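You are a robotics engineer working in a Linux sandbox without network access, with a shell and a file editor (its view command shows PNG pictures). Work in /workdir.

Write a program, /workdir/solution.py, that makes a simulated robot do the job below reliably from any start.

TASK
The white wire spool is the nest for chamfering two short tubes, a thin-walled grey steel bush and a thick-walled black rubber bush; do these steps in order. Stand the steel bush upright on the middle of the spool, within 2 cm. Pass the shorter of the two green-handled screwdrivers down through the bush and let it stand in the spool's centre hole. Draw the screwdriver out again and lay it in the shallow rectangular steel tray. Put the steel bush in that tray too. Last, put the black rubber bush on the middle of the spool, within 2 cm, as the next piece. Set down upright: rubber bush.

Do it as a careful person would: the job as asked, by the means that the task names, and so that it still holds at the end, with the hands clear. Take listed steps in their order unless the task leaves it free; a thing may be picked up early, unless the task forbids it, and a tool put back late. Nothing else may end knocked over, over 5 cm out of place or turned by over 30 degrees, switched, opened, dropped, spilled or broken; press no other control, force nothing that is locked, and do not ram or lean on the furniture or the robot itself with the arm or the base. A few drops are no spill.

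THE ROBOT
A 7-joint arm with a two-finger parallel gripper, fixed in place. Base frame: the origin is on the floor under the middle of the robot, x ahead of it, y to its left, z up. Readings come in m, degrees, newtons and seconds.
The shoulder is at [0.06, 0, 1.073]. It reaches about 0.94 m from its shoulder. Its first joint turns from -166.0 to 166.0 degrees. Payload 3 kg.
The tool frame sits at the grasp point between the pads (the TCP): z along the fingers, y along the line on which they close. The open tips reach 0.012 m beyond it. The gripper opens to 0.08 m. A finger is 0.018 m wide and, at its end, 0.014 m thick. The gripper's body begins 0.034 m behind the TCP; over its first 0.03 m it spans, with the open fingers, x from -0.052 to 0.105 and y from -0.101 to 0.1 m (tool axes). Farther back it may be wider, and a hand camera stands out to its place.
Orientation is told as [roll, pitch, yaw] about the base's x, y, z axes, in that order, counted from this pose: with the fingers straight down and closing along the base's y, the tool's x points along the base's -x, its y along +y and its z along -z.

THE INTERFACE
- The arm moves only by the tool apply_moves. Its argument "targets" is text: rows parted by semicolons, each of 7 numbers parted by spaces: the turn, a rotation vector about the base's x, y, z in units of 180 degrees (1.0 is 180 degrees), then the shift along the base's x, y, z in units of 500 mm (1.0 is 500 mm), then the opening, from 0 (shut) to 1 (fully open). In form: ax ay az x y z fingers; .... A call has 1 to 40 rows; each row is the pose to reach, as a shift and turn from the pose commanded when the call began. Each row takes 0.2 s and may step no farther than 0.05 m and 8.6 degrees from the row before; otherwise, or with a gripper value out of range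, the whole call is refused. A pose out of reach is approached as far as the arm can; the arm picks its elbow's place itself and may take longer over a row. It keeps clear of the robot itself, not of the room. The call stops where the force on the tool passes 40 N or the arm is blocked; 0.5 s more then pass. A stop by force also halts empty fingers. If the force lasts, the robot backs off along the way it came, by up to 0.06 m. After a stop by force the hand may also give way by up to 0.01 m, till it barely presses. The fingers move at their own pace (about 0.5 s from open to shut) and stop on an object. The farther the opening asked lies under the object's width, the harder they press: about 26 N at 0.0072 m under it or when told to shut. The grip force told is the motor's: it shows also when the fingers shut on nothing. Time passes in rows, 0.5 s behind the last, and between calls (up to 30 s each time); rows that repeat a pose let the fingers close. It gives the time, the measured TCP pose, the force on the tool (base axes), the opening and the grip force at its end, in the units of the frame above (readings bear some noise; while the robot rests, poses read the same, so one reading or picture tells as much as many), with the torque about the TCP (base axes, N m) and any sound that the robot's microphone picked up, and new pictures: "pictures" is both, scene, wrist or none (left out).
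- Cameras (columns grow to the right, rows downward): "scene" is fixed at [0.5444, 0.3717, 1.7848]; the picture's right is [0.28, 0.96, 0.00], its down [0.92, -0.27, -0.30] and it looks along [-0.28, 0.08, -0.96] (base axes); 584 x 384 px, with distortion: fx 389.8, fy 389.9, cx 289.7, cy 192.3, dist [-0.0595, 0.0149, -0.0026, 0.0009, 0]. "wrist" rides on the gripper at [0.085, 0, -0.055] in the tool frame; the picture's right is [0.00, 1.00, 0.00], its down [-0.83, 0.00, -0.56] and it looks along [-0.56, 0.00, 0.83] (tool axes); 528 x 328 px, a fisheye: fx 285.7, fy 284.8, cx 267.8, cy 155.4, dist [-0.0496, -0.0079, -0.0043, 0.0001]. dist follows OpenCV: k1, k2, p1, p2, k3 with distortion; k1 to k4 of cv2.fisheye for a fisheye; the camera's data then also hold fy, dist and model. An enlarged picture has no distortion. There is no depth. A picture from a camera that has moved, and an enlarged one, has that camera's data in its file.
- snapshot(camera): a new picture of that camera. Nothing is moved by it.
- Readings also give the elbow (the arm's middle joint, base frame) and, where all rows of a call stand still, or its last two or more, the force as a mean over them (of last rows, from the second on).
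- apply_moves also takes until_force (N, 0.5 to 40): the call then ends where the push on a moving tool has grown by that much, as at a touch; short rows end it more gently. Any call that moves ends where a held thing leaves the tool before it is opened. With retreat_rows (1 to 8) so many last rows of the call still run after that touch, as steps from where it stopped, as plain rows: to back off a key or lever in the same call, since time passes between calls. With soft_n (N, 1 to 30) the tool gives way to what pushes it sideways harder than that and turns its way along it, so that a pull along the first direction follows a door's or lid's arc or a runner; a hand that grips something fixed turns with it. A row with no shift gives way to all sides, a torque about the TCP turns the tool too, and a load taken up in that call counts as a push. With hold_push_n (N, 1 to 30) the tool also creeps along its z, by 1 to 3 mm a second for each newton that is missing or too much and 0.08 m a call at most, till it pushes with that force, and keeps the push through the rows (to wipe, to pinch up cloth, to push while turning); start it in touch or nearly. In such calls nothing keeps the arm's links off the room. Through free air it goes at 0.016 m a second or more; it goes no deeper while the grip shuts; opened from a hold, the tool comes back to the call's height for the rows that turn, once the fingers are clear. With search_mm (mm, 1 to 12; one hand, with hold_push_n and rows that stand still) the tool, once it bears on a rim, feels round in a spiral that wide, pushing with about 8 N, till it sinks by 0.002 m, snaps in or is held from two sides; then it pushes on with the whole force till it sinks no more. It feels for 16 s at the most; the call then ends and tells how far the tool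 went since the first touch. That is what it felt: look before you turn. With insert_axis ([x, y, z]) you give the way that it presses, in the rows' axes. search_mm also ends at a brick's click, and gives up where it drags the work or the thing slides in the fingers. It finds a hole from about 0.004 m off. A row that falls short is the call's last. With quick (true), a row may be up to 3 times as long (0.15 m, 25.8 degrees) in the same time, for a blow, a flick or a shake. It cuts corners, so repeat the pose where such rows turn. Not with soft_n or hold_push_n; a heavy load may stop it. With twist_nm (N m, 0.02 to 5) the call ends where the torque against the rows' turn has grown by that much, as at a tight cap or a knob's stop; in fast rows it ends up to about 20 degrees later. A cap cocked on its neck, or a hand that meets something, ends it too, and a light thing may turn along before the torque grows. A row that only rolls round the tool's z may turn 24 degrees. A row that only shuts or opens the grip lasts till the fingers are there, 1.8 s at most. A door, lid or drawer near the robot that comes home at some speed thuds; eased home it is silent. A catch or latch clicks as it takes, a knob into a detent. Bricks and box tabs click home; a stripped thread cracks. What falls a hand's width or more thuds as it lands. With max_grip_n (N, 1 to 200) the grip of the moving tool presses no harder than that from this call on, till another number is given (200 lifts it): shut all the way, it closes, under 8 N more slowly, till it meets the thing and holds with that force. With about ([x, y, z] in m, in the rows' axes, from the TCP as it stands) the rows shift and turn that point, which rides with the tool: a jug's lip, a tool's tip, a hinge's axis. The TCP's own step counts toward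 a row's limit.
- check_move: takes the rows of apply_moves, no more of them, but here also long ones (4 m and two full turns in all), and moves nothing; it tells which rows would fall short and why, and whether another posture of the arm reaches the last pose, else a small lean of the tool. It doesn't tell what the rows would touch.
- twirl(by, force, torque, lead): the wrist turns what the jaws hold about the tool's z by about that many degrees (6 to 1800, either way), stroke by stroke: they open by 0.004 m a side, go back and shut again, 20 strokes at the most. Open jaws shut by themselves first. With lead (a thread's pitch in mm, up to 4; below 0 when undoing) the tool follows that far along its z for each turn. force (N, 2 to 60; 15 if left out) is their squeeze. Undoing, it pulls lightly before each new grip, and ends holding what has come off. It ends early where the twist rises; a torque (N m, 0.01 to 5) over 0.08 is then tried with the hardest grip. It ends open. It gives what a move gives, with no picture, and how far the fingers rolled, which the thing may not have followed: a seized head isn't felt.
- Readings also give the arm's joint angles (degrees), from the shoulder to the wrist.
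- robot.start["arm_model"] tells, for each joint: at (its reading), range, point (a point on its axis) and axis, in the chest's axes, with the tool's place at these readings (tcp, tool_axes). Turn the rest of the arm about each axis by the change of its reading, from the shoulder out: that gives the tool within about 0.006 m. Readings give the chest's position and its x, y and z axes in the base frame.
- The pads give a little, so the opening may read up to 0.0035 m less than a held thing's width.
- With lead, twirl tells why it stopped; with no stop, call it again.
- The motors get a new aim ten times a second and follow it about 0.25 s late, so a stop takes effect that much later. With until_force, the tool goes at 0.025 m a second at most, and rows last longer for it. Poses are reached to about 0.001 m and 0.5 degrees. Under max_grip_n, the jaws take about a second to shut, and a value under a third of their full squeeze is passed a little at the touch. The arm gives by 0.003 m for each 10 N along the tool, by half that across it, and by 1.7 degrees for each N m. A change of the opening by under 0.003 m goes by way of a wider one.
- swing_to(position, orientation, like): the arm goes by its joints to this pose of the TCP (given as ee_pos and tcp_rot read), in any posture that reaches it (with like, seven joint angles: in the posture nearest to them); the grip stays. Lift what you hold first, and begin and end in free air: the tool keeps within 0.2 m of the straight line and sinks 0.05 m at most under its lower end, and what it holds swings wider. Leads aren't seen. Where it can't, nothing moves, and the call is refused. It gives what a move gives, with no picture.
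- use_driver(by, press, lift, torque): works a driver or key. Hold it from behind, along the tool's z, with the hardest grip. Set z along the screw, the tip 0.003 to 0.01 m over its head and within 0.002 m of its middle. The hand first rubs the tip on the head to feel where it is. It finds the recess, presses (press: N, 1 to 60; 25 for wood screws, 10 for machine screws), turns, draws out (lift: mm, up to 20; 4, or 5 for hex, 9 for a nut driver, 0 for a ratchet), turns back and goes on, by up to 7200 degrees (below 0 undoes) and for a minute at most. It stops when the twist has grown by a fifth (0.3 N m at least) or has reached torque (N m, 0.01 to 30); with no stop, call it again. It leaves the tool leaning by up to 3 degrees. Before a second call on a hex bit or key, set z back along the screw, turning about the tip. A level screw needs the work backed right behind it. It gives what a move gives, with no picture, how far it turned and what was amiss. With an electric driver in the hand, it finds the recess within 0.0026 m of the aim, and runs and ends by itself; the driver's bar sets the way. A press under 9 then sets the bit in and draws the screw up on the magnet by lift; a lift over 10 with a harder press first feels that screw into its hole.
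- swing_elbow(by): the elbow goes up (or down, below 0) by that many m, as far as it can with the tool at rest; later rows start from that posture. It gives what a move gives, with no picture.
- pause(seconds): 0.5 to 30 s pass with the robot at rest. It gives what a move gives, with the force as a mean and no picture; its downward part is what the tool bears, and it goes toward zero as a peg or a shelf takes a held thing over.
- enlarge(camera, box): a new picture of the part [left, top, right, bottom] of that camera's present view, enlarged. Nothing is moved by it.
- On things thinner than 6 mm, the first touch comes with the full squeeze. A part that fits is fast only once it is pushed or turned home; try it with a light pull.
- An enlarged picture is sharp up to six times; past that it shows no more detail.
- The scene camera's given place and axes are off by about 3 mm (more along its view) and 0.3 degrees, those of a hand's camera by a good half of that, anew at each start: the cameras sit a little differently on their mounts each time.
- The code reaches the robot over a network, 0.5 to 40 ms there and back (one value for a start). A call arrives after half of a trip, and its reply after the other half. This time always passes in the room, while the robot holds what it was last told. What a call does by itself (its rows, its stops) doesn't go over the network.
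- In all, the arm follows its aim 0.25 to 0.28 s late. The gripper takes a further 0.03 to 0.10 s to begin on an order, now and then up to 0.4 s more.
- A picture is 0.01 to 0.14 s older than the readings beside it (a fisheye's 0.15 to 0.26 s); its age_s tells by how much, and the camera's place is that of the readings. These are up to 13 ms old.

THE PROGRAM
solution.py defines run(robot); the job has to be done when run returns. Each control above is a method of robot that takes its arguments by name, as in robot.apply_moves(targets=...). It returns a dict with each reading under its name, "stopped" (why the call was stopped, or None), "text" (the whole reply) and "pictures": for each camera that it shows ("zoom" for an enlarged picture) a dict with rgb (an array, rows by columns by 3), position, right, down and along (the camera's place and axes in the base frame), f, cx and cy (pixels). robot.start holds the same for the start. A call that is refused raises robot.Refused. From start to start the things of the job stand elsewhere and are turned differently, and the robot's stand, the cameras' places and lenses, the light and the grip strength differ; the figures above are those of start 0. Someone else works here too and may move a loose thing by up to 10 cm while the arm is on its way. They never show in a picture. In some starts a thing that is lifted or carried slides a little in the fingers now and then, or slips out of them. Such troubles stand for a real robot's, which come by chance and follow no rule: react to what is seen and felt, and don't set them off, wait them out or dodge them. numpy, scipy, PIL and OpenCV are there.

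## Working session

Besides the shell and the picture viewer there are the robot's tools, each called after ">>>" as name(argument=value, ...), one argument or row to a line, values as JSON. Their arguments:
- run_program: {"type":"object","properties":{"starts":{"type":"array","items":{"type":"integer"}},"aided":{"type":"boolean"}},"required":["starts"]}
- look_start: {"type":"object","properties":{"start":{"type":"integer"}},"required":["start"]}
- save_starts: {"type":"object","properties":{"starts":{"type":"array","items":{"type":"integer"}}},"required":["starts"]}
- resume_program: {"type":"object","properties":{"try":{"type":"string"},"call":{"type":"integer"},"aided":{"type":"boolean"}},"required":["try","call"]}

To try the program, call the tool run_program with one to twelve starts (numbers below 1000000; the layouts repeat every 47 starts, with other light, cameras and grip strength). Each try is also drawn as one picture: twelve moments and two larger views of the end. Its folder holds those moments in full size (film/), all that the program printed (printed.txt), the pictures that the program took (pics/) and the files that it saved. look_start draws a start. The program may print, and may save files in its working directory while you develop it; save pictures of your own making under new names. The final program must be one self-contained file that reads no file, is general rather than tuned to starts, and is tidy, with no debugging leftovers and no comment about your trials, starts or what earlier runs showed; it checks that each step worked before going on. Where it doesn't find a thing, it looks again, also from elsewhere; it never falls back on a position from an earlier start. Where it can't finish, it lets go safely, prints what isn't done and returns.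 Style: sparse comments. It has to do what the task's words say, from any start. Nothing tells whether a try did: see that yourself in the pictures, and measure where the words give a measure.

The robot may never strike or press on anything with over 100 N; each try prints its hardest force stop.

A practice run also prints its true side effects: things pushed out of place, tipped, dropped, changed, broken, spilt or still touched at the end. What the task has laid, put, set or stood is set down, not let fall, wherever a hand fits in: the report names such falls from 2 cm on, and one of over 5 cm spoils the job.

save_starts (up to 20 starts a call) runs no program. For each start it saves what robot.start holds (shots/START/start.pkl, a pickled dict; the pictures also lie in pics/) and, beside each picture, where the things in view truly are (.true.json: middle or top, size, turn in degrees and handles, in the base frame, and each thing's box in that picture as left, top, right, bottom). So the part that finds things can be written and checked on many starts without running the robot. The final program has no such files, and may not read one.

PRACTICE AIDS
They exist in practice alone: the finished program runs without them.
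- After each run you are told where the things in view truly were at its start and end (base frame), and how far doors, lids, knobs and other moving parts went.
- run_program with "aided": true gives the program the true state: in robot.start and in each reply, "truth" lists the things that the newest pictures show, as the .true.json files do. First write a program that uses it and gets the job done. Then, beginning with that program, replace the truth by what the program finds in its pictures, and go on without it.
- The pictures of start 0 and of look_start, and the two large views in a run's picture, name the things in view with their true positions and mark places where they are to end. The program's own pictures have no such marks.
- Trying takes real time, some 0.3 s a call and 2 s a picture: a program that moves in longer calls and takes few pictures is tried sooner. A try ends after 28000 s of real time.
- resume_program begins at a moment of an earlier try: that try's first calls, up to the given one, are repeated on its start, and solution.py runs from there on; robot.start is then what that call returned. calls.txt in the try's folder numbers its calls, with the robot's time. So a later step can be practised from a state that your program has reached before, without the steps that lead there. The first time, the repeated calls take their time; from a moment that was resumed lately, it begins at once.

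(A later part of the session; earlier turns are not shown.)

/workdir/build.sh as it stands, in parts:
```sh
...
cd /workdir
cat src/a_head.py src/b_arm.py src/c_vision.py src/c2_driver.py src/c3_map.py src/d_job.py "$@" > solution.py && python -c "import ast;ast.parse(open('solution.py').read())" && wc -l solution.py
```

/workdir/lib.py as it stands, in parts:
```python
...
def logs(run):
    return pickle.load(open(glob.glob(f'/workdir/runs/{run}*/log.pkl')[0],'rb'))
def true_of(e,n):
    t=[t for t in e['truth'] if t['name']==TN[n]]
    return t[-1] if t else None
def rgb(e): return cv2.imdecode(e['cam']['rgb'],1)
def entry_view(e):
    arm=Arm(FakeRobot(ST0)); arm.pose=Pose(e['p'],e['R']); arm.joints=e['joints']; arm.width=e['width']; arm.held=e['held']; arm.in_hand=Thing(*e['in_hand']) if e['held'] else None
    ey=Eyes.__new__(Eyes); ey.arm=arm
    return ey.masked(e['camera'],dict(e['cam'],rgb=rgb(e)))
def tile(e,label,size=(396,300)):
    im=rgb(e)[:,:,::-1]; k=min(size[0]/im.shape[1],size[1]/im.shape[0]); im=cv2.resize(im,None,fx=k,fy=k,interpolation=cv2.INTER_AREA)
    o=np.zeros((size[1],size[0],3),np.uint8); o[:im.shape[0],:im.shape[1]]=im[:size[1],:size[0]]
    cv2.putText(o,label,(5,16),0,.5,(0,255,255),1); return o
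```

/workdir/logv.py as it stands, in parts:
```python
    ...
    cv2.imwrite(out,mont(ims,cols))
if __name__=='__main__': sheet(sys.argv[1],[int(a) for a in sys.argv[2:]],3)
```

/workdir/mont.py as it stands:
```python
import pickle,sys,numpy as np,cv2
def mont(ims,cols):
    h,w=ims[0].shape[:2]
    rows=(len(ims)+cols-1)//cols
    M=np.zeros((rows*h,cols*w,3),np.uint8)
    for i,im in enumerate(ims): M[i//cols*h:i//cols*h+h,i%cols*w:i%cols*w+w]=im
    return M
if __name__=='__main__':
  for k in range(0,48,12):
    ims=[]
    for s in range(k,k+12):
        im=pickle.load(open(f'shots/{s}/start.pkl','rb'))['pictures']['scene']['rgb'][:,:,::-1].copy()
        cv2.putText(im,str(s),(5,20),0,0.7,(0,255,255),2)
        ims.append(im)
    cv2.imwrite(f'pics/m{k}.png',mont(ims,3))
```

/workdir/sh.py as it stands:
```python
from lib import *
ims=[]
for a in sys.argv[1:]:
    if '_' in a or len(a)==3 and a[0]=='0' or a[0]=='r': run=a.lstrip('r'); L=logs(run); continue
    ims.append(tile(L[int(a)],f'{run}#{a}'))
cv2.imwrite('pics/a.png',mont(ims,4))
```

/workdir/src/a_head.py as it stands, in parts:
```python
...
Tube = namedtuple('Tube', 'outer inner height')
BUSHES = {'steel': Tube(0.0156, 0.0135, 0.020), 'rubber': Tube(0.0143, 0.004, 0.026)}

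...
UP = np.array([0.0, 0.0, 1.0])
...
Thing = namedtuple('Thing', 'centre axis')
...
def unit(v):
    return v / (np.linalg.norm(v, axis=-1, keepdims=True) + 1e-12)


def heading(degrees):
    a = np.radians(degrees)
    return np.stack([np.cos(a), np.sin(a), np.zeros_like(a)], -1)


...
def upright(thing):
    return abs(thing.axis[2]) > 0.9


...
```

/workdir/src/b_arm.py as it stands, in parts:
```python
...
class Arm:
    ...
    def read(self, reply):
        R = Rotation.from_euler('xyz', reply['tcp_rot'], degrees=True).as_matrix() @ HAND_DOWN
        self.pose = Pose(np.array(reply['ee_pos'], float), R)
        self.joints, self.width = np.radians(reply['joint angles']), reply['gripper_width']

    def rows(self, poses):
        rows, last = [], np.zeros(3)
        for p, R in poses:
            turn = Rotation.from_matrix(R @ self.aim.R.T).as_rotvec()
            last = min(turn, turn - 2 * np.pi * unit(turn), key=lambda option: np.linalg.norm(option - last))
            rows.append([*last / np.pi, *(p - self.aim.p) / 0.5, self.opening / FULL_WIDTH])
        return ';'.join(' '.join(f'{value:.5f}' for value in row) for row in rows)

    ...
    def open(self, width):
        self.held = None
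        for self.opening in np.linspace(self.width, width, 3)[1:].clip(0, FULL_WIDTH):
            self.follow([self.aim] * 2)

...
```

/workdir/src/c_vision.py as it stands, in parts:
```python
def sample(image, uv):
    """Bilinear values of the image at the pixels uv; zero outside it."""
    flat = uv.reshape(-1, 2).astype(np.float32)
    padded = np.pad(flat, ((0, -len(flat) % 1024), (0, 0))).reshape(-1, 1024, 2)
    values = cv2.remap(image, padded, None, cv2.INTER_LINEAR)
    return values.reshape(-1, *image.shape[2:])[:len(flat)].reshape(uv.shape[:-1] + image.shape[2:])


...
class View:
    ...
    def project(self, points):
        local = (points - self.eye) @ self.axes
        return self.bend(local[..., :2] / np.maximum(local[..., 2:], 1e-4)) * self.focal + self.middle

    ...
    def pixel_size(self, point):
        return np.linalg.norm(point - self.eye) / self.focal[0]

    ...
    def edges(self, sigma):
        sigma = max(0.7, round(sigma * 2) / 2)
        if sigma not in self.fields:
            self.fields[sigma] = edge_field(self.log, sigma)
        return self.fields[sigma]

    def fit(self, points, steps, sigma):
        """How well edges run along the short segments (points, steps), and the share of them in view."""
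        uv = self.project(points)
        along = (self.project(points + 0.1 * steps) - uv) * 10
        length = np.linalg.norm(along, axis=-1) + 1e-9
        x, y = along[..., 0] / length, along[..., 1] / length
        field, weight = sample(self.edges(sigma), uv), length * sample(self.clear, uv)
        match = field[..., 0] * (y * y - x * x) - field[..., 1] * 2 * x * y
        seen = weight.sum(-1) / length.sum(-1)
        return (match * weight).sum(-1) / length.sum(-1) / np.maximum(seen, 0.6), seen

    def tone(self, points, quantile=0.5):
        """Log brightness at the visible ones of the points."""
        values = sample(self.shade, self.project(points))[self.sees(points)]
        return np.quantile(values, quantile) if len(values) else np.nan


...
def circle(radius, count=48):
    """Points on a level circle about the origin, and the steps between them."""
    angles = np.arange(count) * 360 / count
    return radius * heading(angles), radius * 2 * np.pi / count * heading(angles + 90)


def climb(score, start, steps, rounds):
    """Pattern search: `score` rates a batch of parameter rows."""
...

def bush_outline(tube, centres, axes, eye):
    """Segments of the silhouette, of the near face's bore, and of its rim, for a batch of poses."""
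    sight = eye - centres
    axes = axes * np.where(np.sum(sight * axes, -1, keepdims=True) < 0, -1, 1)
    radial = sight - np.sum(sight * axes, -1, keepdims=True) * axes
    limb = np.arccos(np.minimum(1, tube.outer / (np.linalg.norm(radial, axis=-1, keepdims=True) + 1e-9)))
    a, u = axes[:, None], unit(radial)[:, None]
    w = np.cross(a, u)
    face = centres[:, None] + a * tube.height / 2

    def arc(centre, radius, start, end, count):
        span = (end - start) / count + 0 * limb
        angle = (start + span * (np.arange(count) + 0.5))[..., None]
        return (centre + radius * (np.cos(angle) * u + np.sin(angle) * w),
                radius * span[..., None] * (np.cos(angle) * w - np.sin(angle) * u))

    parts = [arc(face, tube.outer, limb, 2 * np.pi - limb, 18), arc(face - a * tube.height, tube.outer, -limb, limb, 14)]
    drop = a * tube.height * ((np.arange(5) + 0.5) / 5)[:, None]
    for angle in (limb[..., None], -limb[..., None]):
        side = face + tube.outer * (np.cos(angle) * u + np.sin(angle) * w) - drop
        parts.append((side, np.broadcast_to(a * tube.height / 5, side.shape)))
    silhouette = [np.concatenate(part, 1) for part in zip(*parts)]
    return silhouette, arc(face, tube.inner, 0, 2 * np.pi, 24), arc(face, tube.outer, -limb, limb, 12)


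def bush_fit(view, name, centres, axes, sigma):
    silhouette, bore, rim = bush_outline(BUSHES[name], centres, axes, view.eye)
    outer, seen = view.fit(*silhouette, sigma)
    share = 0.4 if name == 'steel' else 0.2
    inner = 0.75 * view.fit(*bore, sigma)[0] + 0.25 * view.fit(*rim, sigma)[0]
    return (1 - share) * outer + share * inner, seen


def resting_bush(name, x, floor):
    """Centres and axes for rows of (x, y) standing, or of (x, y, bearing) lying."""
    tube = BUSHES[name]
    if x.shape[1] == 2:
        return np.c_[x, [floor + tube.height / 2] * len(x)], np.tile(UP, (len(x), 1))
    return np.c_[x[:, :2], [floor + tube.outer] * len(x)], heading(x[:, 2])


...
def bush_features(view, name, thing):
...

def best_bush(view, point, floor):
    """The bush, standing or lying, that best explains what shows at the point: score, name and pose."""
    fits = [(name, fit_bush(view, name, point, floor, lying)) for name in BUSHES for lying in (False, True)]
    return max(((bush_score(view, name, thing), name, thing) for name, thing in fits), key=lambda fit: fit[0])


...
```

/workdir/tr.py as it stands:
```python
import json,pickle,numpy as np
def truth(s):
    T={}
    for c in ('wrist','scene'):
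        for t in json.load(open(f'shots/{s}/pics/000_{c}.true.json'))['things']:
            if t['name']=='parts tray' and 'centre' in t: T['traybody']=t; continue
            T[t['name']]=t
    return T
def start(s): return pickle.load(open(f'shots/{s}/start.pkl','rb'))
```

```bash
cd /workdir && cat runs/009*/log.txt | cut -c1-200; ls runs
```

```text
   0.0     find_spool ['0.85', '-0.04', '-0.17']
   0.0   find spool #-1 True [0.519 0.212 0.815]  [ 1.5 -0.2] tilt 1 [0.76, 0.816]
   0.0     find_tray ['1.04', '0.46', '0.33']
   0.0   find tray #-1 True [0.781 0.121 0.785] [1.    0.028 0.   ] [0.2 2.1] tilt None None
   0.0     lying 1.00 [0.551 0.439 0.77 ]
   0.0   find driver #-1 True [0.551 0.439 0.77 ] [-0.435  0.9    0.   ] [ 2.2 -1.8  0. ] tilt 0 [0.76, 0.78]
   0.0     bush #0 0.74 rubber up [0.409 0.018 0.773]
   0.0     bush #1 0.59 steel up [0.635 0.165 0.77 ]
   0.0   survey ['spool', 'tray', 'steel', 'rubber', 'driver'] missing [] [('spool', array([ 1.5, -0.2])), ('tray', array([0.2, 2.1])), ('steel', array([0.7, 1.2, 0. ])), ('rubber', array([1.7, 1.7, 0
   0.0 look spool (9s)
   7.6     find_spool ['0.50', '-0.08', '-0.36']
   7.6   find spool #2 False  
  12.7     find_spool ['0.53', '0.02', '0.00']
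  12.7   find spool #3 True [0.517 0.211 0.815]  [-0.1 -1.4] tilt 1 [0.76, 0.816]
  12.7 pick steel on_spool (26s)
  12.7   grasp cost 1.15
  12.7 look steel (26s)
  17.6     bush #5 0.45 steel up [0.635 0.163 0.77 ]
  17.6   find steel #5 True [0.635 0.163 0.77 ] [0. 0. 1.] [ 1.4 -0.8  0. ] tilt 0 [0.76, 0.78]
  17.6   grasp cost 1.12
  20.2     bush #6 0.67 steel up [0.635 0.164 0.77 ]
  20.2   find steel #6 True [0.635 0.164 0.77 ] [0. 0. 1.] [0.7 0.5 0. ] tilt 0 [0.76, 0.78]
  26.4   lower False -1.0 mm above end
  28.0   grip 0.0316 [0.223 0.    4.   ] [-0.002  0.    -1.   ]
  29.7 put on_spool spool (57s)
  32.3    STOP stopped in row 10: the held thing left the tool; t [0.5417, 0.2024, 0.8653] [-1.1, 1.9, 2.2] 0.0
  32.3 recover the steel bush slipped out of the fingers (62s)
  36.3 look steel (68s)
  37.6     find_spool ['0.53', '-0.47', '-0.59']
  37.6   find spool #7 True [0.519 0.211 0.815]  [ 1.6 -0.7] tilt 1 [0.76, 0.816]
  37.6     bush #8 0.41 steel up [0.602 0.178 0.77 ]
  37.6     bush #9 0.14 steel lying [0.552 0.152 0.776]
  37.6     bush #10 0.11 steel lying [0.516 0.206 0.831]
  37.6     bush #11 0.23 steel lying [0.564 0.212 0.78 ]
  37.6     bush #12 0.58 steel lying [0.384 0.133 0.776]
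  37.6   find steel #12 True [0.384 0.133 0.776] [-0.152  0.988  0.   ] [-217.8  -44.4    5.6] tilt 0 [0.76, 0.78]
  41.9     bush #14 0.66 rubber up [0.406 0.017 0.773]
  41.9     bush #15 0.01 rubber lying [0.427 0.136 0.774]
  41.9     bush #16 0.30 rubber lying [0.481 0.189 0.778]
  41.9     bush #17 0.40 steel lying [0.367 0.092 0.776]
  41.9     bush #18 0.30 steel lying [0.379 0.057 0.776]
  41.9     bush #19 0.11 steel lying [0.502 0.203 0.831]
  41.9   find steel #19 False  
  48.4     bush #21 0.18 steel lying [0.465 0.208 0.776]
  48.4     bush #22 0.18 steel lying [0.5   0.172 0.78 ]
  48.4     bush #23 0.07 rubber lying [0.5   0.207 0.829]
  48.4     bush #24 0.19 steel lying [0.524 0.164 0.78 ]
  48.4     bush #25 0.50 rubber lying [0.376 0.26  0.774]
  48.4     bush #26 0.35 rubber lying [0.376 0.183 0.774]
  48.4   find steel #26 False  
  54.7     bush #28 0.59 rubber up [0.406 0.017 0.773]
  54.7     bush #29 0.25 steel lying [0.492 0.159 0.776]
  54.7     bush #30 0.11 steel lying [0.516 0.211 0.831]
  54.7     bush #31 0.47 steel lying [0.356 0.082 0.776]
  54.7   find steel #31 True [0.356 0.082 0.776] [-0.022  1.     0.   ] [-245.6  -95.2    5.6] tilt 0 [0.76, 0.78]
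  57.5     bush #33 0.50 rubber up [0.407 0.017 0.773]
  57.5     bush #34 0.17 rubber lying [0.496 0.173 0.774]
  57.5     bush #35 0.13 steel lying [0.515 0.163 0.78 ]
  57.5     bush #36 0.12 steel up [0.515 0.19  0.825]
  57.5     bush #37 0.20 steel lying [ 0.377 -0.015  0.776]
  57.5     bush #38 0.27 steel lying [0.37  0.062 0.776]
  57.5     bush #39 0.29 rubber lying [0.38  0.083 0.774]
  57.5     bush #40 0.15 rubber lying [ 0.38  -0.155  0.774]
  57.5   find steel #40 False  
  57.5 search ['steel'] (138s)
  63.4     bush #42 0.74 rubber up [0.409 0.018 0.773]
  63.4     bush #43 0.61 steel up [0.602 0.178 0.77 ]
  63.4   survey ['steel'] missing [] [('steel', array([0.4, 0.7, 0. ]))]
  69.2     bush #45 0.45 steel up [0.601 0.175 0.77 ]
  69.2   find steel #45 True [0.601 0.175 0.77 ] [0. 0. 1.] [-1.1 -2.   0. ] tilt 0 [0.76, 0.78]
  69.2 pick steel on_spool (155s)
  69.2   grasp cost 1.19
  69.2 look steel (155s)
  76.4     bush #47 0.59 steel up [0.602 0.178 0.77 ]
  76.4   find steel #47 True [0.602 0.178 0.77 ] [0. 0. 1.] [-0.3  0.7  0. ] tilt 0 [0.76, 0.78]
  76.4   grasp cost 1.19
  79.0     bush #48 0.58 steel up [0.601 0.178 0.77 ]
  79.0   find steel #48 True [0.601 0.178 0.77 ] [0. 0. 1.] [-1.3  0.7  0. ] tilt 0 [0.76, 0.78]
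  85.5   lower False -0.0 mm above end
  87.0   grip 0.0311 [-1.675  0.     6.494] [ 0.206 -0.    -0.979]
  88.8 put on_spool spool (188s)
  91.5   inhand steel #49 w 0.0311 [-1.675  0.     6.494] ang -78.1 toolerr (array([ 1.293, -0.009,  0.168]), 'tilt', 0, [0.865, 0.885])
  91.5     find_spool ['0.61', '-0.08', '-0.15']
  91.5   find spool #49 True [0.515 0.213 0.815]  [-1.9  0.6] tilt 1 [0.76, 0.816]
  91.5   still spool True
  99.6    STOP stopped in row 10: the force on the tool changed b [0.5145, 0.2135, 0.8326] [-0.4, 0.5, 1.0] 0.0312
  99.6   lower True 12.9 mm above end
  99.6 let_go (214s)
 104.5 look steel (221s)
 106.0     find_spool ['0.51', '-0.29', '-0.31']
 106.0   find spool #50 False  
 106.0     bush #51 0.62 steel up [0.515 0.213 0.825]
 106.0   find steel #51 True [0.515 0.213 0.825] [0. 0. 1.] [ 0.3  0.4 -1. ] tilt 1 [0.815, 0.836]
 106.0 pick driver in_hole (229s)
 106.0   grasp cost 0.84
 106.0 look driver (229s)
 109.9     lying 1.01 [0.549 0.441 0.77 ]
 109.9   find driver #52 True [0.549 0.441 0.77 ] [-0.434  0.901  0.   ] [0.4 0.5 0. ] tilt 0 [0.76, 0.78]
 109.9   grasp cost 0.83
 112.3     lying 0.99 [0.549 0.441 0.77 ]
 112.3   find driver #53 True [0.549 0.441 0.77 ] [-0.429  0.903  0.   ] [0.4 0.7 0. ] tilt 0 [0.76, 0.78]
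 116.7   lower False -0.8 mm above end
 118.2   grip 0.0192 [-4.28   0.     5.416] [0.766 0.    0.643]
 119.9   inhand driver #54 w 0.0192 [-4.28   0.755  5.416] ang 40.0 toolerr (array([0.296, 0.799, 0.771]), 'tilt', 0, [0.801, 0.821])
 119.9 stand_driver (254s)
 132.8   inhand driver #55 w 0.0192 [-4.28  -0.055  5.416] ang 40.0 toolerr (array([ 0.372, -0.46 ,  0.954]), 'tilt', 90, [0.86, 0.983])
 146.5    STOP stopped in row 20: the force on the tool changed b [0.5216, 0.2109, 0.8593] [-0.2, -0.3, -0.1] 0.0192
 146.5   lower True 11.1 mm above end
 146.5     handle_end 0.0230
 146.5 let_go (311s)
 151.5     lying 0.20 [0.717 0.118 0.77 ]
 151.5     standing 0.83 [0.51  0.216 0.859] [ 0.105 -0.051 -0.993]
 151.5   find driver #57 True [0.51  0.216 0.859] [ 0.105 -0.051 -0.993] [0.9 0.7 0.1] tilt 88 [0.759, 0.883]
 151.5 look tray (323s)
 157.9     find_tray ['0.85', '0.85', '0.84']
 157.9   find tray #58 True [0.786 0.116 0.785] [1.    0.022 0.   ] [ 5.2 -2.7] tilt 0 [0.76, 0.785]
 157.9 pick driver in_tray (331s)
 157.9   grasp cost 0.53
 157.9 look driver (332s)
 164.5     find_spool ['0.30', '-0.31', '-0.43']
 164.5   find spool #59 False  
 164.5     lying 0.37 [0.48  0.212 0.774]
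 164.5     standing 0.89 [0.512 0.215 0.86 ] [ 0.062 -0.025 -0.998]
 164.5   find driver #59 True [0.512 0.215 0.86 ] [ 0.062 -0.025 -0.998] [1.  0.6 0.4] tilt 88 [0.759, 0.883]
 164.5   grasp cost 0.47
 170.1     lying 0.45 [0.605 0.107 0.77 ]
 170.1     standing 0.51 [0.528 0.188 0.855] [-0.159  0.259 -0.953]
 170.1   find driver #60 False  
 170.1   grasp cost 0.47
 170.1 look driver (353s)
 175.3     find_spool ['0.30', '-0.33', '-0.36']
 175.3   find spool #61 False  
 175.3     lying 0.32 [0.482 0.215 0.774]
 175.3     standing 0.89 [0.513 0.215 0.86 ] [ 0.066 -0.026 -0.997]
 175.3   find driver #61 True [0.513 0.215 0.86 ] [ 0.066 -0.026 -0.997] [2.3 0.7 0.3] tilt 88 [0.759, 0.883]
 175.3   grasp cost 0.46
 181.8     lying 0.52 [0.646 0.071 0.77 ]
 181.8     standing 0.37 [0.524 0.196 0.858] [-0.114  0.181 -0.977]
 181.8   find driver #62 False  
 187.1   lower False -0.5 mm above end
 188.6   grip 0.0203 [-2.572 -0.     6.077] [0.94  0.    0.342]
 192.7   inhand driver #63 w 0.0202 [-2.572  3.868  6.077] ang 20.0 toolerr (array([ 0.649,  3.179, -1.298]), 'tilt', 87, [0.86, 0.983])
 192.7 put in_tray tray (383s)
 197.6   inhand driver #64 w 0.0202 [-2.572 -0.101  6.077] ang 20.0 toolerr (array([ 0.008, -1.007, -2.021]), 'tilt', 33, [0.807, 0.837])
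 197.6   still tray True
 203.0    STOP stopped in row 9: the force on the tool changed by [0.7491, 0.1155, 0.7821] [0.4, -0.1, -0.2] 0.0198
 203.0   lower True 13.5 mm above end
 203.0 let_go (399s)
 207.9 look driver (404s)
 209.4     lying 0.86 [0.749 0.118 0.774]
 209.4   find driver #65 True [0.749 0.118 0.774] [1.    0.023 0.   ] [0.4 0.7 0. ] tilt 45 [0.76, 0.788]
 209.4 pick steel in_tray (407s)
 209.4   grasp cost 2.08
 209.4 look steel (408s)
 213.2     find_spool ['0.36', '0.12', '0.12']
 213.2   find spool #66 False  
 213.2     bush #67 0.58 steel up [0.515 0.213 0.825]
 213.2   find steel #67 True [0.515 0.213 0.825] [0. 0. 1.] [-0.4  0.1 -1. ] tilt 1 [0.815, 0.836]
 213.2   grasp cost 2.08
 216.2     bush #68 0.71 steel up [0.515 0.213 0.825]
 216.2   find steel #68 True [0.515 0.213 0.825] [0. 0. 1.] [ 0.3  0.4 -1. ] tilt 1 [0.815, 0.836]
 221.6   lower False 0.9 mm above end
 223.1   grip 0.0325 [-0.014 -0.     6.005] [ 0. -0. -1.]
 224.9 put in_tray tray (431s)
 229.9   inhand steel #69 w 0.0325 [-0.014 -0.     6.005] ang -90.0 toolerr (array([-0.007,  0.201,  0.299]), 'tilt', 1, [0.814, 0.835])
 229.9   still tray True
 236.3    STOP stopped in row 10: the force on the tool changed b [0.7514, 0.0781, 0.7795] [0.4, -0.1, 0.5] 0.0325
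 236.3   lower True 11.5 mm above end
 236.3 let_go (452s)
 241.5 look steel (458s)
 242.9     bush #71 0.45 steel up [0.75  0.078 0.774]
 242.9   find steel #71 True [0.75  0.078 0.774] [0. 0. 1.] [-0.5 -1.2  0. ] tilt 0 [0.764, 0.784]
 242.9 pick rubber on_spool (462s)
 242.9   grasp cost 1.00
 242.9 look rubber (462s)
 248.8     bush #73 0.58 rubber up [0.407 0.018 0.773]
 248.8   find rubber #73 True [0.407 0.018 0.773] [0. 0. 1.] [0.2 1.7 0. ] tilt 0 [0.76, 0.786]
 248.8   grasp cost 1.01
 251.2     bush #75 0.73 rubber up [0.407 0.017 0.773]
 251.2   find rubber #75 True [0.407 0.017 0.773] [0. 0. 1.] [-0.3  1.2  0. ] tilt 0 [0.76, 0.786]
 256.6   lower False 0.5 mm above end
 258.1   grip 0.0294 [-2.454 -0.     6.569] [ 0.404 -0.    -0.915]
 259.9 put on_spool spool (485s)
 263.7   inhand rubber #76 w 0.0294 [-2.454 -0.     6.569] ang -66.2 toolerr (array([0.311, 0.058, 0.794]), 'tilt', 1, [0.867, 0.893])
 263.7     find_spool ['0.74', '-0.07', '-0.17']
 263.7   find spool #76 True [0.515 0.212 0.815]  [-1.8  0.1] tilt 1 [0.76, 0.816]
 263.7   still spool True
 270.0    STOP stopped in row 9: the force on the tool changed by [0.5151, 0.2124, 0.8351] [-0.1, 0.4, 0.3] 0.0294
 270.0   lower True 12.1 mm above end
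 270.0 let_go (501s)
 274.9 look rubber (506s)
 276.4     find_spool ['0.43', '0.00', '-0.26']
 276.4   find spool #77 False  
 276.4     bush #78 0.57 rubber up [0.514 0.213 0.828]
 276.4   find rubber #78 True [0.514 0.213 0.828] [0. 0. 1.] [-0.8  0.9 -1. ] tilt 1 [0.815, 0.842]
 276.4 look tray (510s)
 279.7     find_tray ['0.96', '0.95', '0.60']
 279.7   find tray #79 True [0.78  0.119 0.785] [1.   0.02 0.  ] [-0.8  0.4] tilt 0 [0.76, 0.785]
 279.7 look driver (514s)
 282.3     lying 0.70 [0.749 0.118 0.774]
 282.3   find driver #80 False  
 287.1     lying 0.85 [0.749 0.117 0.774]
 287.1   find driver #81 True [0.749 0.117 0.774] [1.    0.022 0.   ] [0.5 0.1 0. ] tilt 45 [0.76, 0.788]
 287.1 look steel (523s)
 288.7     bush #83 0.47 steel up [0.749 0.077 0.774]
 288.7   find steel #83 True [0.749 0.077 0.774] [0. 0. 1.] [-1.  -1.5  0. ] tilt 0 [0.764, 0.784]
 288.7 leave (526s)
 292.4 end (529s)
004_start0
005_start0
006_start0
007_start0
008_start0
008_start1
009_start1
```

```bash
cd /workdir && python sh.py 009 0 1 5 6 8 12 25 31 45 47 51 68 71 73 78 83 && python -c "
from PIL import Image; print(Image.open('pics/a.png').size)"
```

```text
(1584, 1200)
```

View /workdir/pics/a.png

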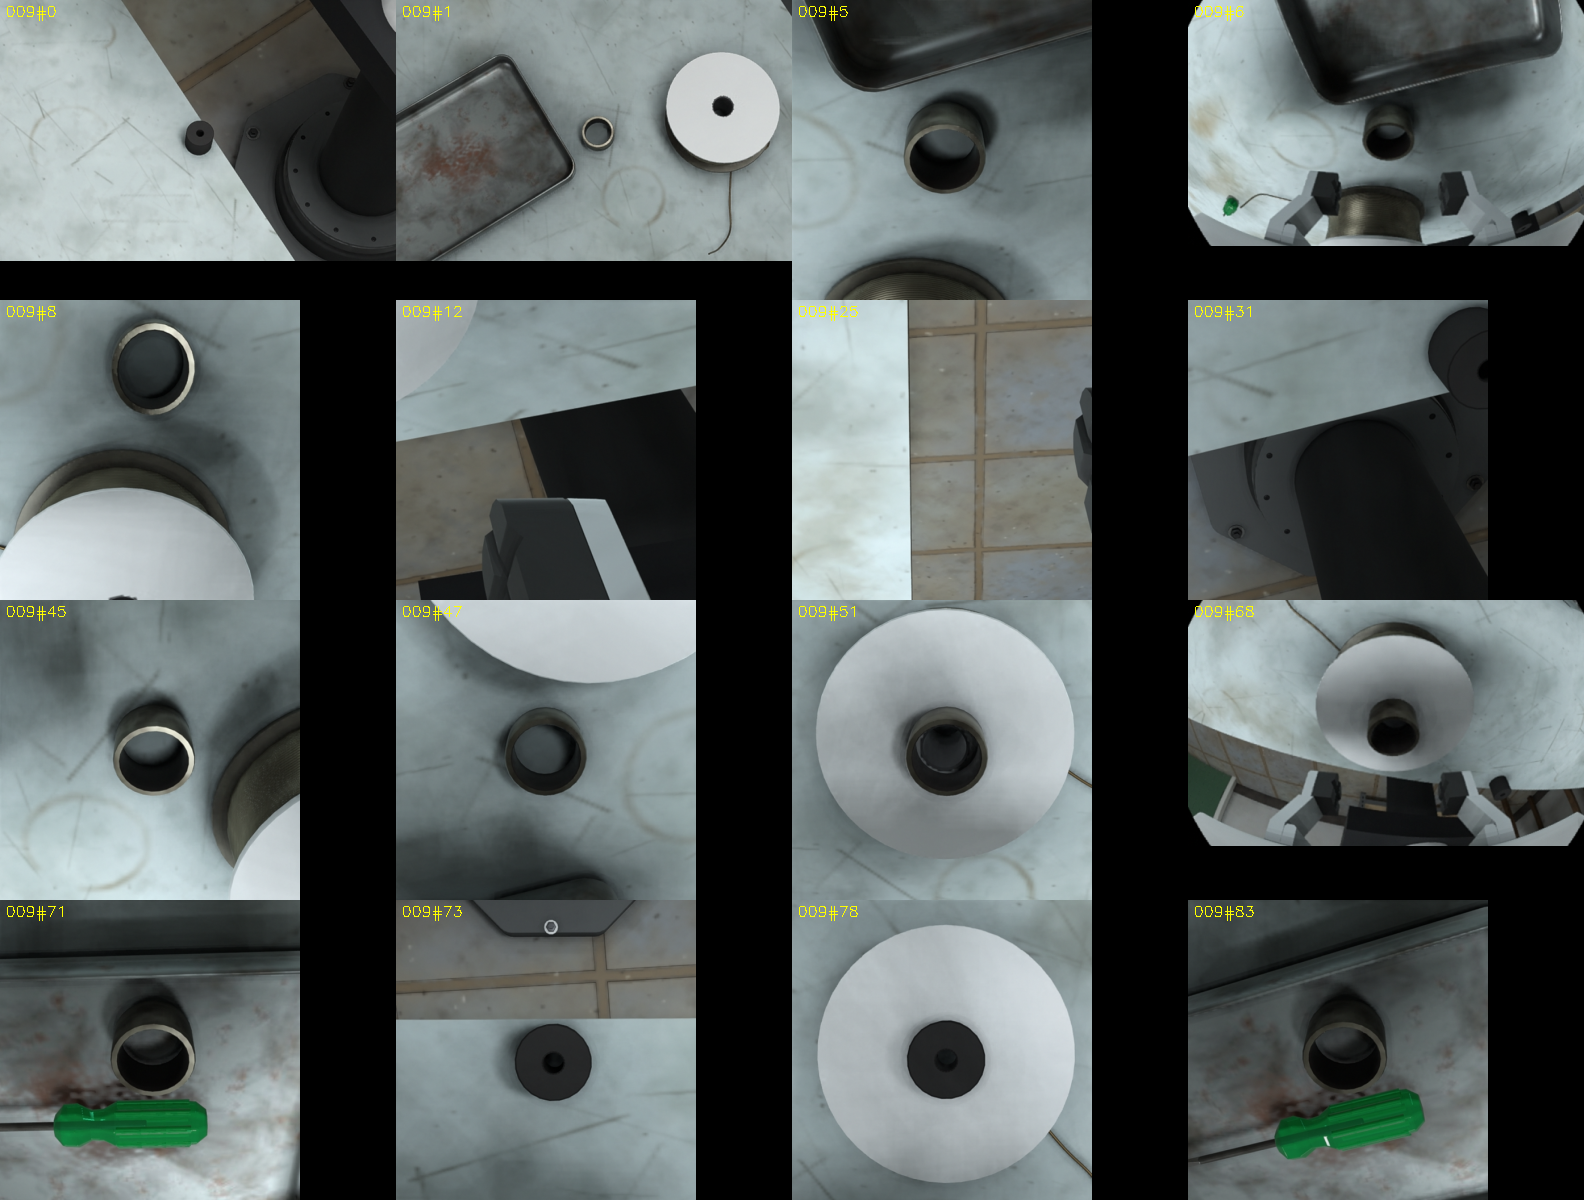

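```bash
cd /workdir && cat t6.py; cat > t7.py <<'E'
from lib import *
L=logs('009')
print(true_of(L[5],'steel')); print(true_of(L[73],'rubber'))
BUSHES['steel']=Tube(0.016,0.0137,0.0205); BUSHES['rubber']=Tube(0.015,0.004,0.026)
ims=[]
for i in (1,5,8,45,47,51,71,73,78,83,0,6):
    e=L[i]; v=entry_view(e); p,f=e['spots'][0]
    s,n,th=best_bush(v,p,f)
    print(i,n,round(s,2),np.array(bush_features(v,n,th)))
    c=v.project(th.centre); h=int(0.03/v.pixel_size(th.centre)); k=400/(2*h)
    M=np.array([[k,0,200-k*c[0]],[0,k,200-k*c[1]]])
    im=cv2.warpAffine(rgb(e)[:,:,::-1].copy(),M,(400,400),flags=cv2.INTER_CUBIC)
    im=np.clip(255*(im/255)**0.6,0,255).astype(np.uint8)
    for part,col in zip(bush_outline(BUSHES[n],th.centre[None],th.axis[None],v.eye),((0,0,255),(0,255,0),(255,0,0))):
        for q in v.project(part[0][0]): cv2.circle(im,tuple(np.round((q-c)*k+200).astype(int).tolist()),1,col,-1)
    cv2.putText(im,f'{i} {s:.2f} {e["cam"]["rgb"].size}',(5,16),0,.5,(0,255,255),1)
    ims.append(im)
cv2.imwrite('pics/a.png',mont(ims,4))
E
python t7.py
```

```text
from lib import *
L=logs('009')
for i,n in ((5,'steel'),(8,'steel'),(45,'steel'),(47,'steel'),(51,'steel'),(67,'steel'),(71,'steel'),(1,'steel'),(73,'rubber'),(75,'rubber'),(78,'rubber'),(0,'rubber')):
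    e=L[i]; v=entry_view(e); t=true_of(e,n) or true_of(L[4],n) or true_of(L[72],n); c=np.array(t['centre']); fl=t['foot_top_z'][0]
    th=fit_bush(v,n,c,fl,False); ps=v.pixel_size(c)
    def sc(X):
        out=[]
        for x in X:
            tube=Tube(x[2],x[3],x[4]); S,B,R=bush_outline(tube,np.array([[x[0],x[1],fl+x[4]/2]]),UP[None],v.eye)
            out.append(v.fit(*S,sg)[0][0]+v.fit(*B,sg)[0][0]+.3*v.fit(*R,sg)[0][0])
        return np.array(out)
    x=np.r_[th.centre[:2],BUSHES[n]]
    for st,sg in ((.0004,.0005/ps),(.0002,.00025/ps)): x=climb(sc,x,[st]*4+[2*st],2)
    print(i,n,'px %.2f'%(ps*1e3),x[2:]*1e3,sc([x])/2.3)
for i in (60,63,55):
    r=cv2.GaussianBlur(rgb(L[i]).astype(float),(0,0),1)
    for name,(u,vv) in dict(handle=(262,110 if i==60 else 240),handle2=(290,110 if i==60 else 240),door=(325,100),).items():
        p=r[vv,u]; print(i,name,p.round(),round((p[1]-max(p[0],p[2]))/(p[1]+6),2),round((p[1]-.7*p[0]-.3*p[2])/(p[1]+6),2))
{'name': 'steel bush', 'centre': [0.634, 0.164, 0.77], 'size': [0.033, 0.031, 0.02], 'yaw': -46.0, 'tilt': 0, 'foot_top_z': [0.76, 0.78]}
{'name': 'hard rubber bush', 'centre': [0.407, 0.016, 0.773], 'size': [0.03, 0.026, 0.026], 'yaw': 24.0, 'tilt': 0, 'foot_top_z': [0.76, 0.786]}
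1 steel 0.7 [ 0.633  0.808  0.77  -1.147 -0.475 -0.4    0.103]
5 steel 0.44 [ 0.538  0.285  0.294 -2.056 -0.812 -0.528  0.216]
8 steel 0.46 [ 0.532  0.36   0.354 -1.232 -0.761 -0.508  0.123]
45 steel 0.46 [ 0.537  0.39   0.213 -1.779 -0.794 -0.278  0.236]
47 steel 0.63 [ 0.722  0.466  0.543 -1.481 -0.757 -0.537  0.17 ]
51 steel 0.67 [ 0.683  0.652  0.678 -1.712 -1.411 -1.066  0.076]
71 steel 0.45 [ 0.526  0.387  0.216 -1.697 -1.007 -0.127  0.277]
73 rubber 0.8 [ 0.795  0.795  0.864 -1.563 -0.899 -0.862  0.126]
78 rubber 0.75 [ 0.802  0.619  0.862 -1.77  -1.418 -1.397  0.036]
83 steel 0.43 [ 0.475  0.382  0.303 -1.626 -0.877 -0.246  0.262]
0 rubber 0.74 [ 0.756  0.772  0.55  -1.528 -1.111 -1.079  0.142]
6 rubber 0.53 [ 0.417  0.883  0.501 -1.915 -0.89  -0.505  0.286]
```

View /workdir/pics/a.png

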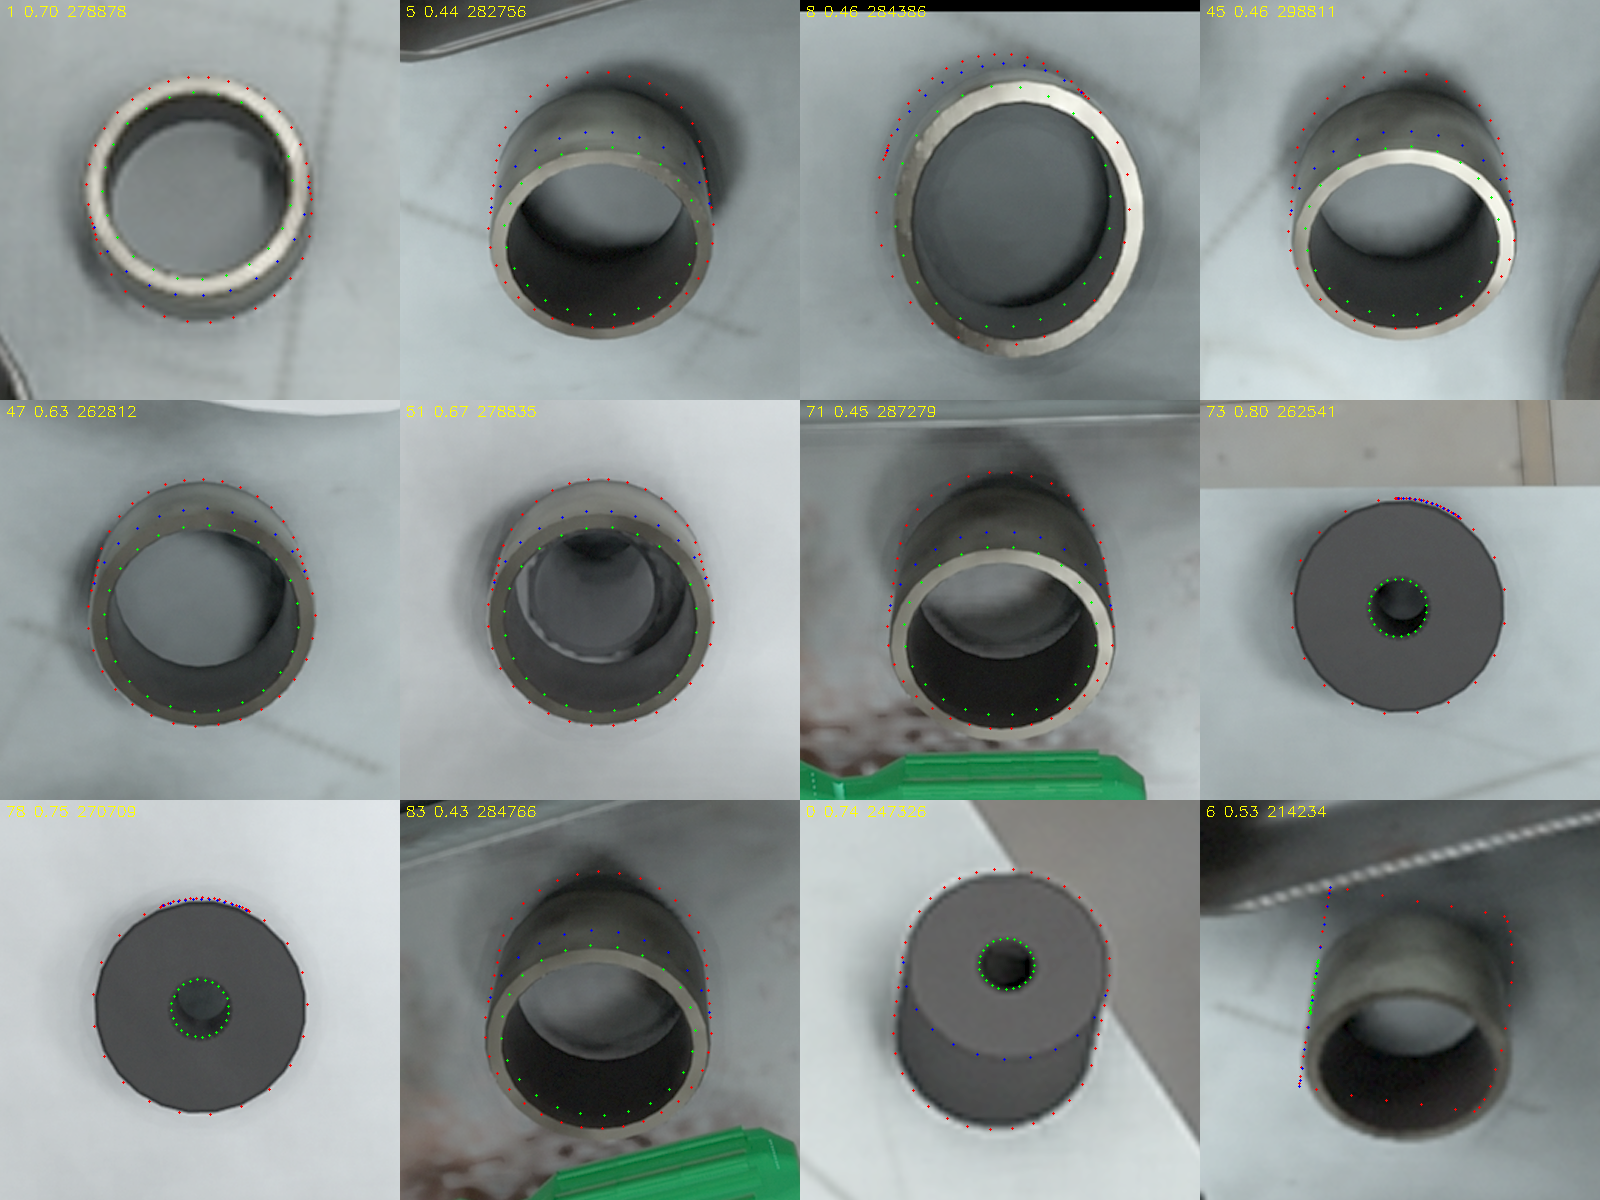

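```bash
cd /workdir && python - <<'E'
import re
s=open('src/c_vision.py').read()
a=s.index('    def fit(self, points, steps, sigma):'); b=s.index('    def tone(')
s=s[:a]+'''    def match(self, points, steps, sigma):
        """For short segments (points, steps): how well an edge runs along each, its length, and whether it shows."""
        uv = self.project(points)
        along = (self.project(points + 0.1 * steps) - uv) * 10
        length = np.linalg.norm(along, axis=-1) + 1e-9
        x, y = along[..., 0] / length, along[..., 1] / length
        field = sample(self.edges(sigma), uv)
        return field[..., 0] * (y * y - x * x) - field[..., 1] * 2 * x * y, length, sample(self.clear, uv)

    def fit(self, points, steps, sigma):
        """How well edges run along a whole outline, and the share of it in view."""
        match, length, clear = self.match(points, steps, sigma)
        share = length * clear / length.sum(-1, keepdims=True)
        return (match * share).sum(-1) / np.maximum(share.sum(-1), 0.6), share.sum(-1)

'''+s[b:]
a=s.index('def bush_outline('); b=s.index('def best_bush(')
s=s[:a]+'''def bush_outline(tube, centres, axes, eye):
    """For a batch of poses: segments of the silhouette, segments of the edges within it, and how open the bore shows."""
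    sight = eye - centres
    ahead = np.sum(sight * axes, -1, keepdims=True)
    radial = sight - ahead * axes
    aside = np.linalg.norm(radial, axis=-1, keepdims=True) + 1e-9
    a, u = (axes * np.where(ahead < 0, -1, 1))[:, None], unit(radial)[:, None]
    w = np.cross(a, u)
    near, far = (centres[:, None] + a * side * tube.height / 2 for side in (1, -1))
    limb = np.arccos(np.minimum(1, tube.outer / aside))
    k = np.minimum(0.9, tube.height / (np.abs(ahead) + tube.height / 2))
    hidden = np.arccos(np.clip((tube.inner ** 2 * (2 - k) - aside ** 2 * k) / (2 * tube.inner * (1 - k) * aside), -1, 1))

    def arc(centre, radius, start, end, count):
        span = (end - start) / count + 0 * limb
        angle = (start + span * (np.arange(count) + 0.5))[..., None]
        return (centre + radius * (np.cos(angle) * u + np.sin(angle) * w),
                radius * span[..., None] * (np.cos(angle) * w - np.sin(angle) * u))

    def side_line(angle):
        points = near + tube.outer * (np.cos(angle) * u + np.sin(angle) * w)
        points = points - a * tube.height * np.linspace(0.1, 0.9, 5)[:, None]
        return points, np.broadcast_to(a * tube.height / 5, points.shape)

    silhouette = [arc(near, tube.outer, limb, 2 * np.pi - limb, 20), arc(far, tube.outer, -limb, limb, 14),
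                  side_line(limb[..., None]), side_line(-limb[..., None])]
    within = [arc(near, tube.inner, 0, 2 * np.pi, 24), arc(near, tube.outer, -limb, limb, 12),
              arc(far, tube.inner, hidden, 2 * np.pi - hidden, 10)]
    openness = np.clip(3 * (np.abs(ahead) - tube.height / 2) / np.hypot(ahead, aside) - 0.3, 0, 1)[:, 0]
    return *([np.concatenate(part, 1) for part in zip(*parts)] for parts in (silhouette, within)), openness


def bush_fit(view, name, centres, axes, sigma):
    silhouette, within, openness = bush_outline(BUSHES[name], centres, axes, view.eye)
    share = openness * (0.45 if name == 'steel' else 0.2)
    return (1 - share) * view.fit(*silhouette, sigma)[0] + share * view.fit(*within, sigma)[0] + 0.1 * (openness - 1)


def resting_bush(name, x, floor):
    """Centres and axes for rows of (x, y) standing, or of (x, y, bearing) lying."""
    tube = BUSHES[name]
    if x.shape[1] == 2:
        return np.c_[x, [floor + tube.height / 2] * len(x)], np.tile(UP, (len(x), 1))
    return np.c_[x[:, :2], [floor + tube.outer] * len(x)], heading(x[:, 2])


def fit_bush(view, name, point, floor, lying):
    def score(x, blur):
        return bush_fit(view, name, *resting_bush(name, x, floor), blur / view.pixel_size(point))

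    best = np.array([*point[:2], 80.0][:2 + lying])
    for reach, count, turns, blur in ((0.009, 7, np.arange(-80, 90, 20), 0.0018),
                                      (0.0036, 7 if lying else 13, np.arange(-12, 13, 6), 0.0006)):
        ticks = np.linspace(-reach, reach, count)
        grid = best + np.stack(np.meshgrid(*[ticks, ticks, turns][:len(best)]), -1).reshape(-1, len(best))
        best = grid[np.argmax(score(grid, blur))]
    best = climb(lambda x: score(x, 0.0004), best, [0.0004, 0.0004, 2][:len(best)], 2)
    centres, axes = resting_bush(name, best[None], floor)
    return Thing(centres[0], axes[0])


def bush_score(view, name, thing):
    """Edges where the model has them, an outline that is closed all round, and something dark in it."""
    sigma = 0.0005 / view.pixel_size(thing.centre)
    points, steps = (part[0] for part in bush_outline(BUSHES[name], thing.centre[None], thing.axis[None], view.eye)[0])
    match, length, clear = view.match(points, steps, sigma)
    outward = unit(view.project(points) - view.project(thing.centre))
    weights = length * np.maximum(0, heading(np.arange(0, 360, 45))[:, :2] @ outward.T) ** 4
    sectors = np.sort((weights * clear) @ match / weights.sum(1))
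    around, inside = (thing.centre + np.vstack([k * (points - thing.centre) for k in scales])
                      for scales in ((1.5, 1.9), (0.2, 0.45, 0.65, 0.85)))
    dark = np.nan_to_num(view.tone(around, 0.6) - view.tone(inside, 0.1))
    return (0.7 * bush_fit(view, name, thing.centre[None], thing.axis[None], sigma)[0] + 0.3 * sectors[:3].mean()
            - 0.3 * max(0, 0.7 - dark) - 0.03 * (not upright(thing)))


'''+s[b:]
open('src/c_vision.py','w').write(s)
s=open('src/a_head.py').read()
s=s.replace("Tube(0.0156, 0.0135, 0.020), 'rubber': Tube(0.0143, 0.004, 0.026)","Tube(0.0158, 0.0136, 0.020), 'rubber': Tube(0.0148, 0.004, 0.026)")
open('src/a_head.py','w').write(s)
E
cat > t7.py <<'E'
from lib import *
def overlay(e,v,n,th,label,size=300):
    c=v.project(th.centre); h=int(0.035/v.pixel_size(th.centre)); k=size/(2*h)
    M=np.array([[k,0,size/2-k*c[0]],[0,k,size/2-k*c[1]]])
    im=cv2.warpAffine(rgb(e)[:,:,::-1].copy(),M,(size,size),flags=cv2.INTER_CUBIC)
    im=np.clip(255*(im/255)**0.7,0,255).astype(np.uint8)
    for part,col in zip(bush_outline(BUSHES[n],th.centre[None],th.axis[None],v.eye)[:2],((0,0,255),(0,255,0))):
        for q in v.project(part[0][0]): cv2.circle(im,tuple(np.round((q-c)*k+size/2).astype(int).tolist()),1,col,-1)
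    cv2.putText(im,label,(5,16),0,.5,(0,255,255),1)
    return im
if __name__=='__main__':
  ims=[];rows=[]
  for run in sys.argv[1:]:
    L=logs(run)
    for i,e in enumerate(L):
        for p,f in e.get('spots',[]):
            v=entry_view(e); t0=time.time()
            s,n,th=best_bush(v,p,f); dt=time.time()-t0
            T={k:true_of(e,k) for k in BUSHES}
            real=[k for k in BUSHES if T[k] and np.linalg.norm(np.array(T[k]['centre'])-th.centre)<0.02]
            er=(th.centre-T[real[0]]['centre'])*1e3 if real else None
            rows.append((s,run,i,n,upright(th),real,er,dt,overlay(e,v,n,th,f'{run}#{i} {s:.2f} {n} {real}')))
  rows.sort(key=lambda r:-r[0])
  for r in rows: print('%.2f'%r[0],*r[1:7],'%.2fs'%r[7])
  tr=[r for r in rows if r[5]]; fa=[r for r in rows if not r[5]]
  cv2.imwrite('pics/a.png',mont([r[-1] for r in tr[-10:]+fa[:10]],5))
E
python t7.py 009
```

```text
0.87 009 78 rubber True ['rubber'] [-0.259  0.643 -1.   ] 0.12s
0.86 009 73 rubber True ['rubber'] [0.294 1.338 0.   ] 0.14s
0.76 009 28 rubber True ['rubber'] [-0.834  0.993  0.   ] 0.15s
0.75 009 0 rubber True ['rubber'] [1.694 1.538 0.   ] 0.14s
0.74 009 42 rubber True ['rubber'] [1.494 1.538 0.   ] 0.10s
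0.72 009 75 rubber True ['rubber'] [-0.606  1.138  0.   ] 0.14s
0.69 009 68 steel True ['steel'] [ 0.191  0.543 -1.   ] 0.10s
0.68 009 33 rubber True ['rubber'] [-0.984  0.843  0.   ] 0.14s
0.68 009 14 rubber True ['rubber'] [-0.834  1.593  0.   ] 0.12s
0.67 009 43 steel True ['steel'] [0.494 0.738 0.   ] 0.10s
0.62 009 1 steel True ['steel'] [0.694 1.338 0.   ] 0.13s
0.60 009 5 steel True ['steel'] [-0.506  0.438  0.   ] 0.18s
0.60 009 47 steel True ['steel'] [-0.456  0.788  0.   ] 0.14s
0.59 009 8 steel True ['steel'] [-1.484  0.143  0.   ] 0.18s
0.59 009 67 steel True ['steel'] [-0.409  0.343 -1.   ] 0.12s
0.56 009 51 steel True ['steel'] [ 0.391  0.343 -1.   ] 0.14s
0.56 009 6 steel True ['steel'] [0.644 0.638 0.   ] 0.14s
0.53 009 71 steel True ['steel'] [-0.079  0.994  0.   ] 0.12s
0.52 009 45 steel True ['steel'] [-1.556  0.138  0.   ] 0.14s
0.51 009 83 steel True ['steel'] [-0.479  0.369  0.   ] 0.14s
0.42 009 48 steel True ['steel'] [-1.306  0.538  0.   ] 0.09s
0.25 009 25 rubber False [] None 0.18s
0.23 009 12 rubber False [] None 0.18s
0.17 009 17 rubber True [] None 0.19s
0.16 009 24 rubber False [] None 0.16s
0.16 009 21 rubber True [] None 0.15s
0.15 009 22 rubber True [] None 0.15s
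0.14 009 31 rubber True [] None 0.15s
0.12 009 23 steel True [] None 0.15s
0.11 009 26 rubber False [] None 0.16s
0.11 009 40 rubber False [] None 0.11s
0.10 009 9 rubber True [] None 0.18s
0.10 009 16 rubber True [] None 0.15s
0.10 009 11 steel False [] None 0.18s
0.10 009 36 steel False [] None 0.11s
0.10 009 39 rubber False [] None 0.12s
0.08 009 10 steel False [] None 0.16s
0.07 009 18 steel False [] None 0.15s
0.07 009 19 steel False [] None 0.15s
0.07 009 38 rubber True [] None 0.13s
0.07 009 30 rubber True [] None 0.12s
0.06 009 37 rubber True [] None 0.15s
0.06 009 34 steel False [] None 0.14s
0.06 009 35 steel True [] None 0.14s
0.06 009 29 steel False [] None 0.16s
0.01 009 15 rubber True [] None 0.18s
```

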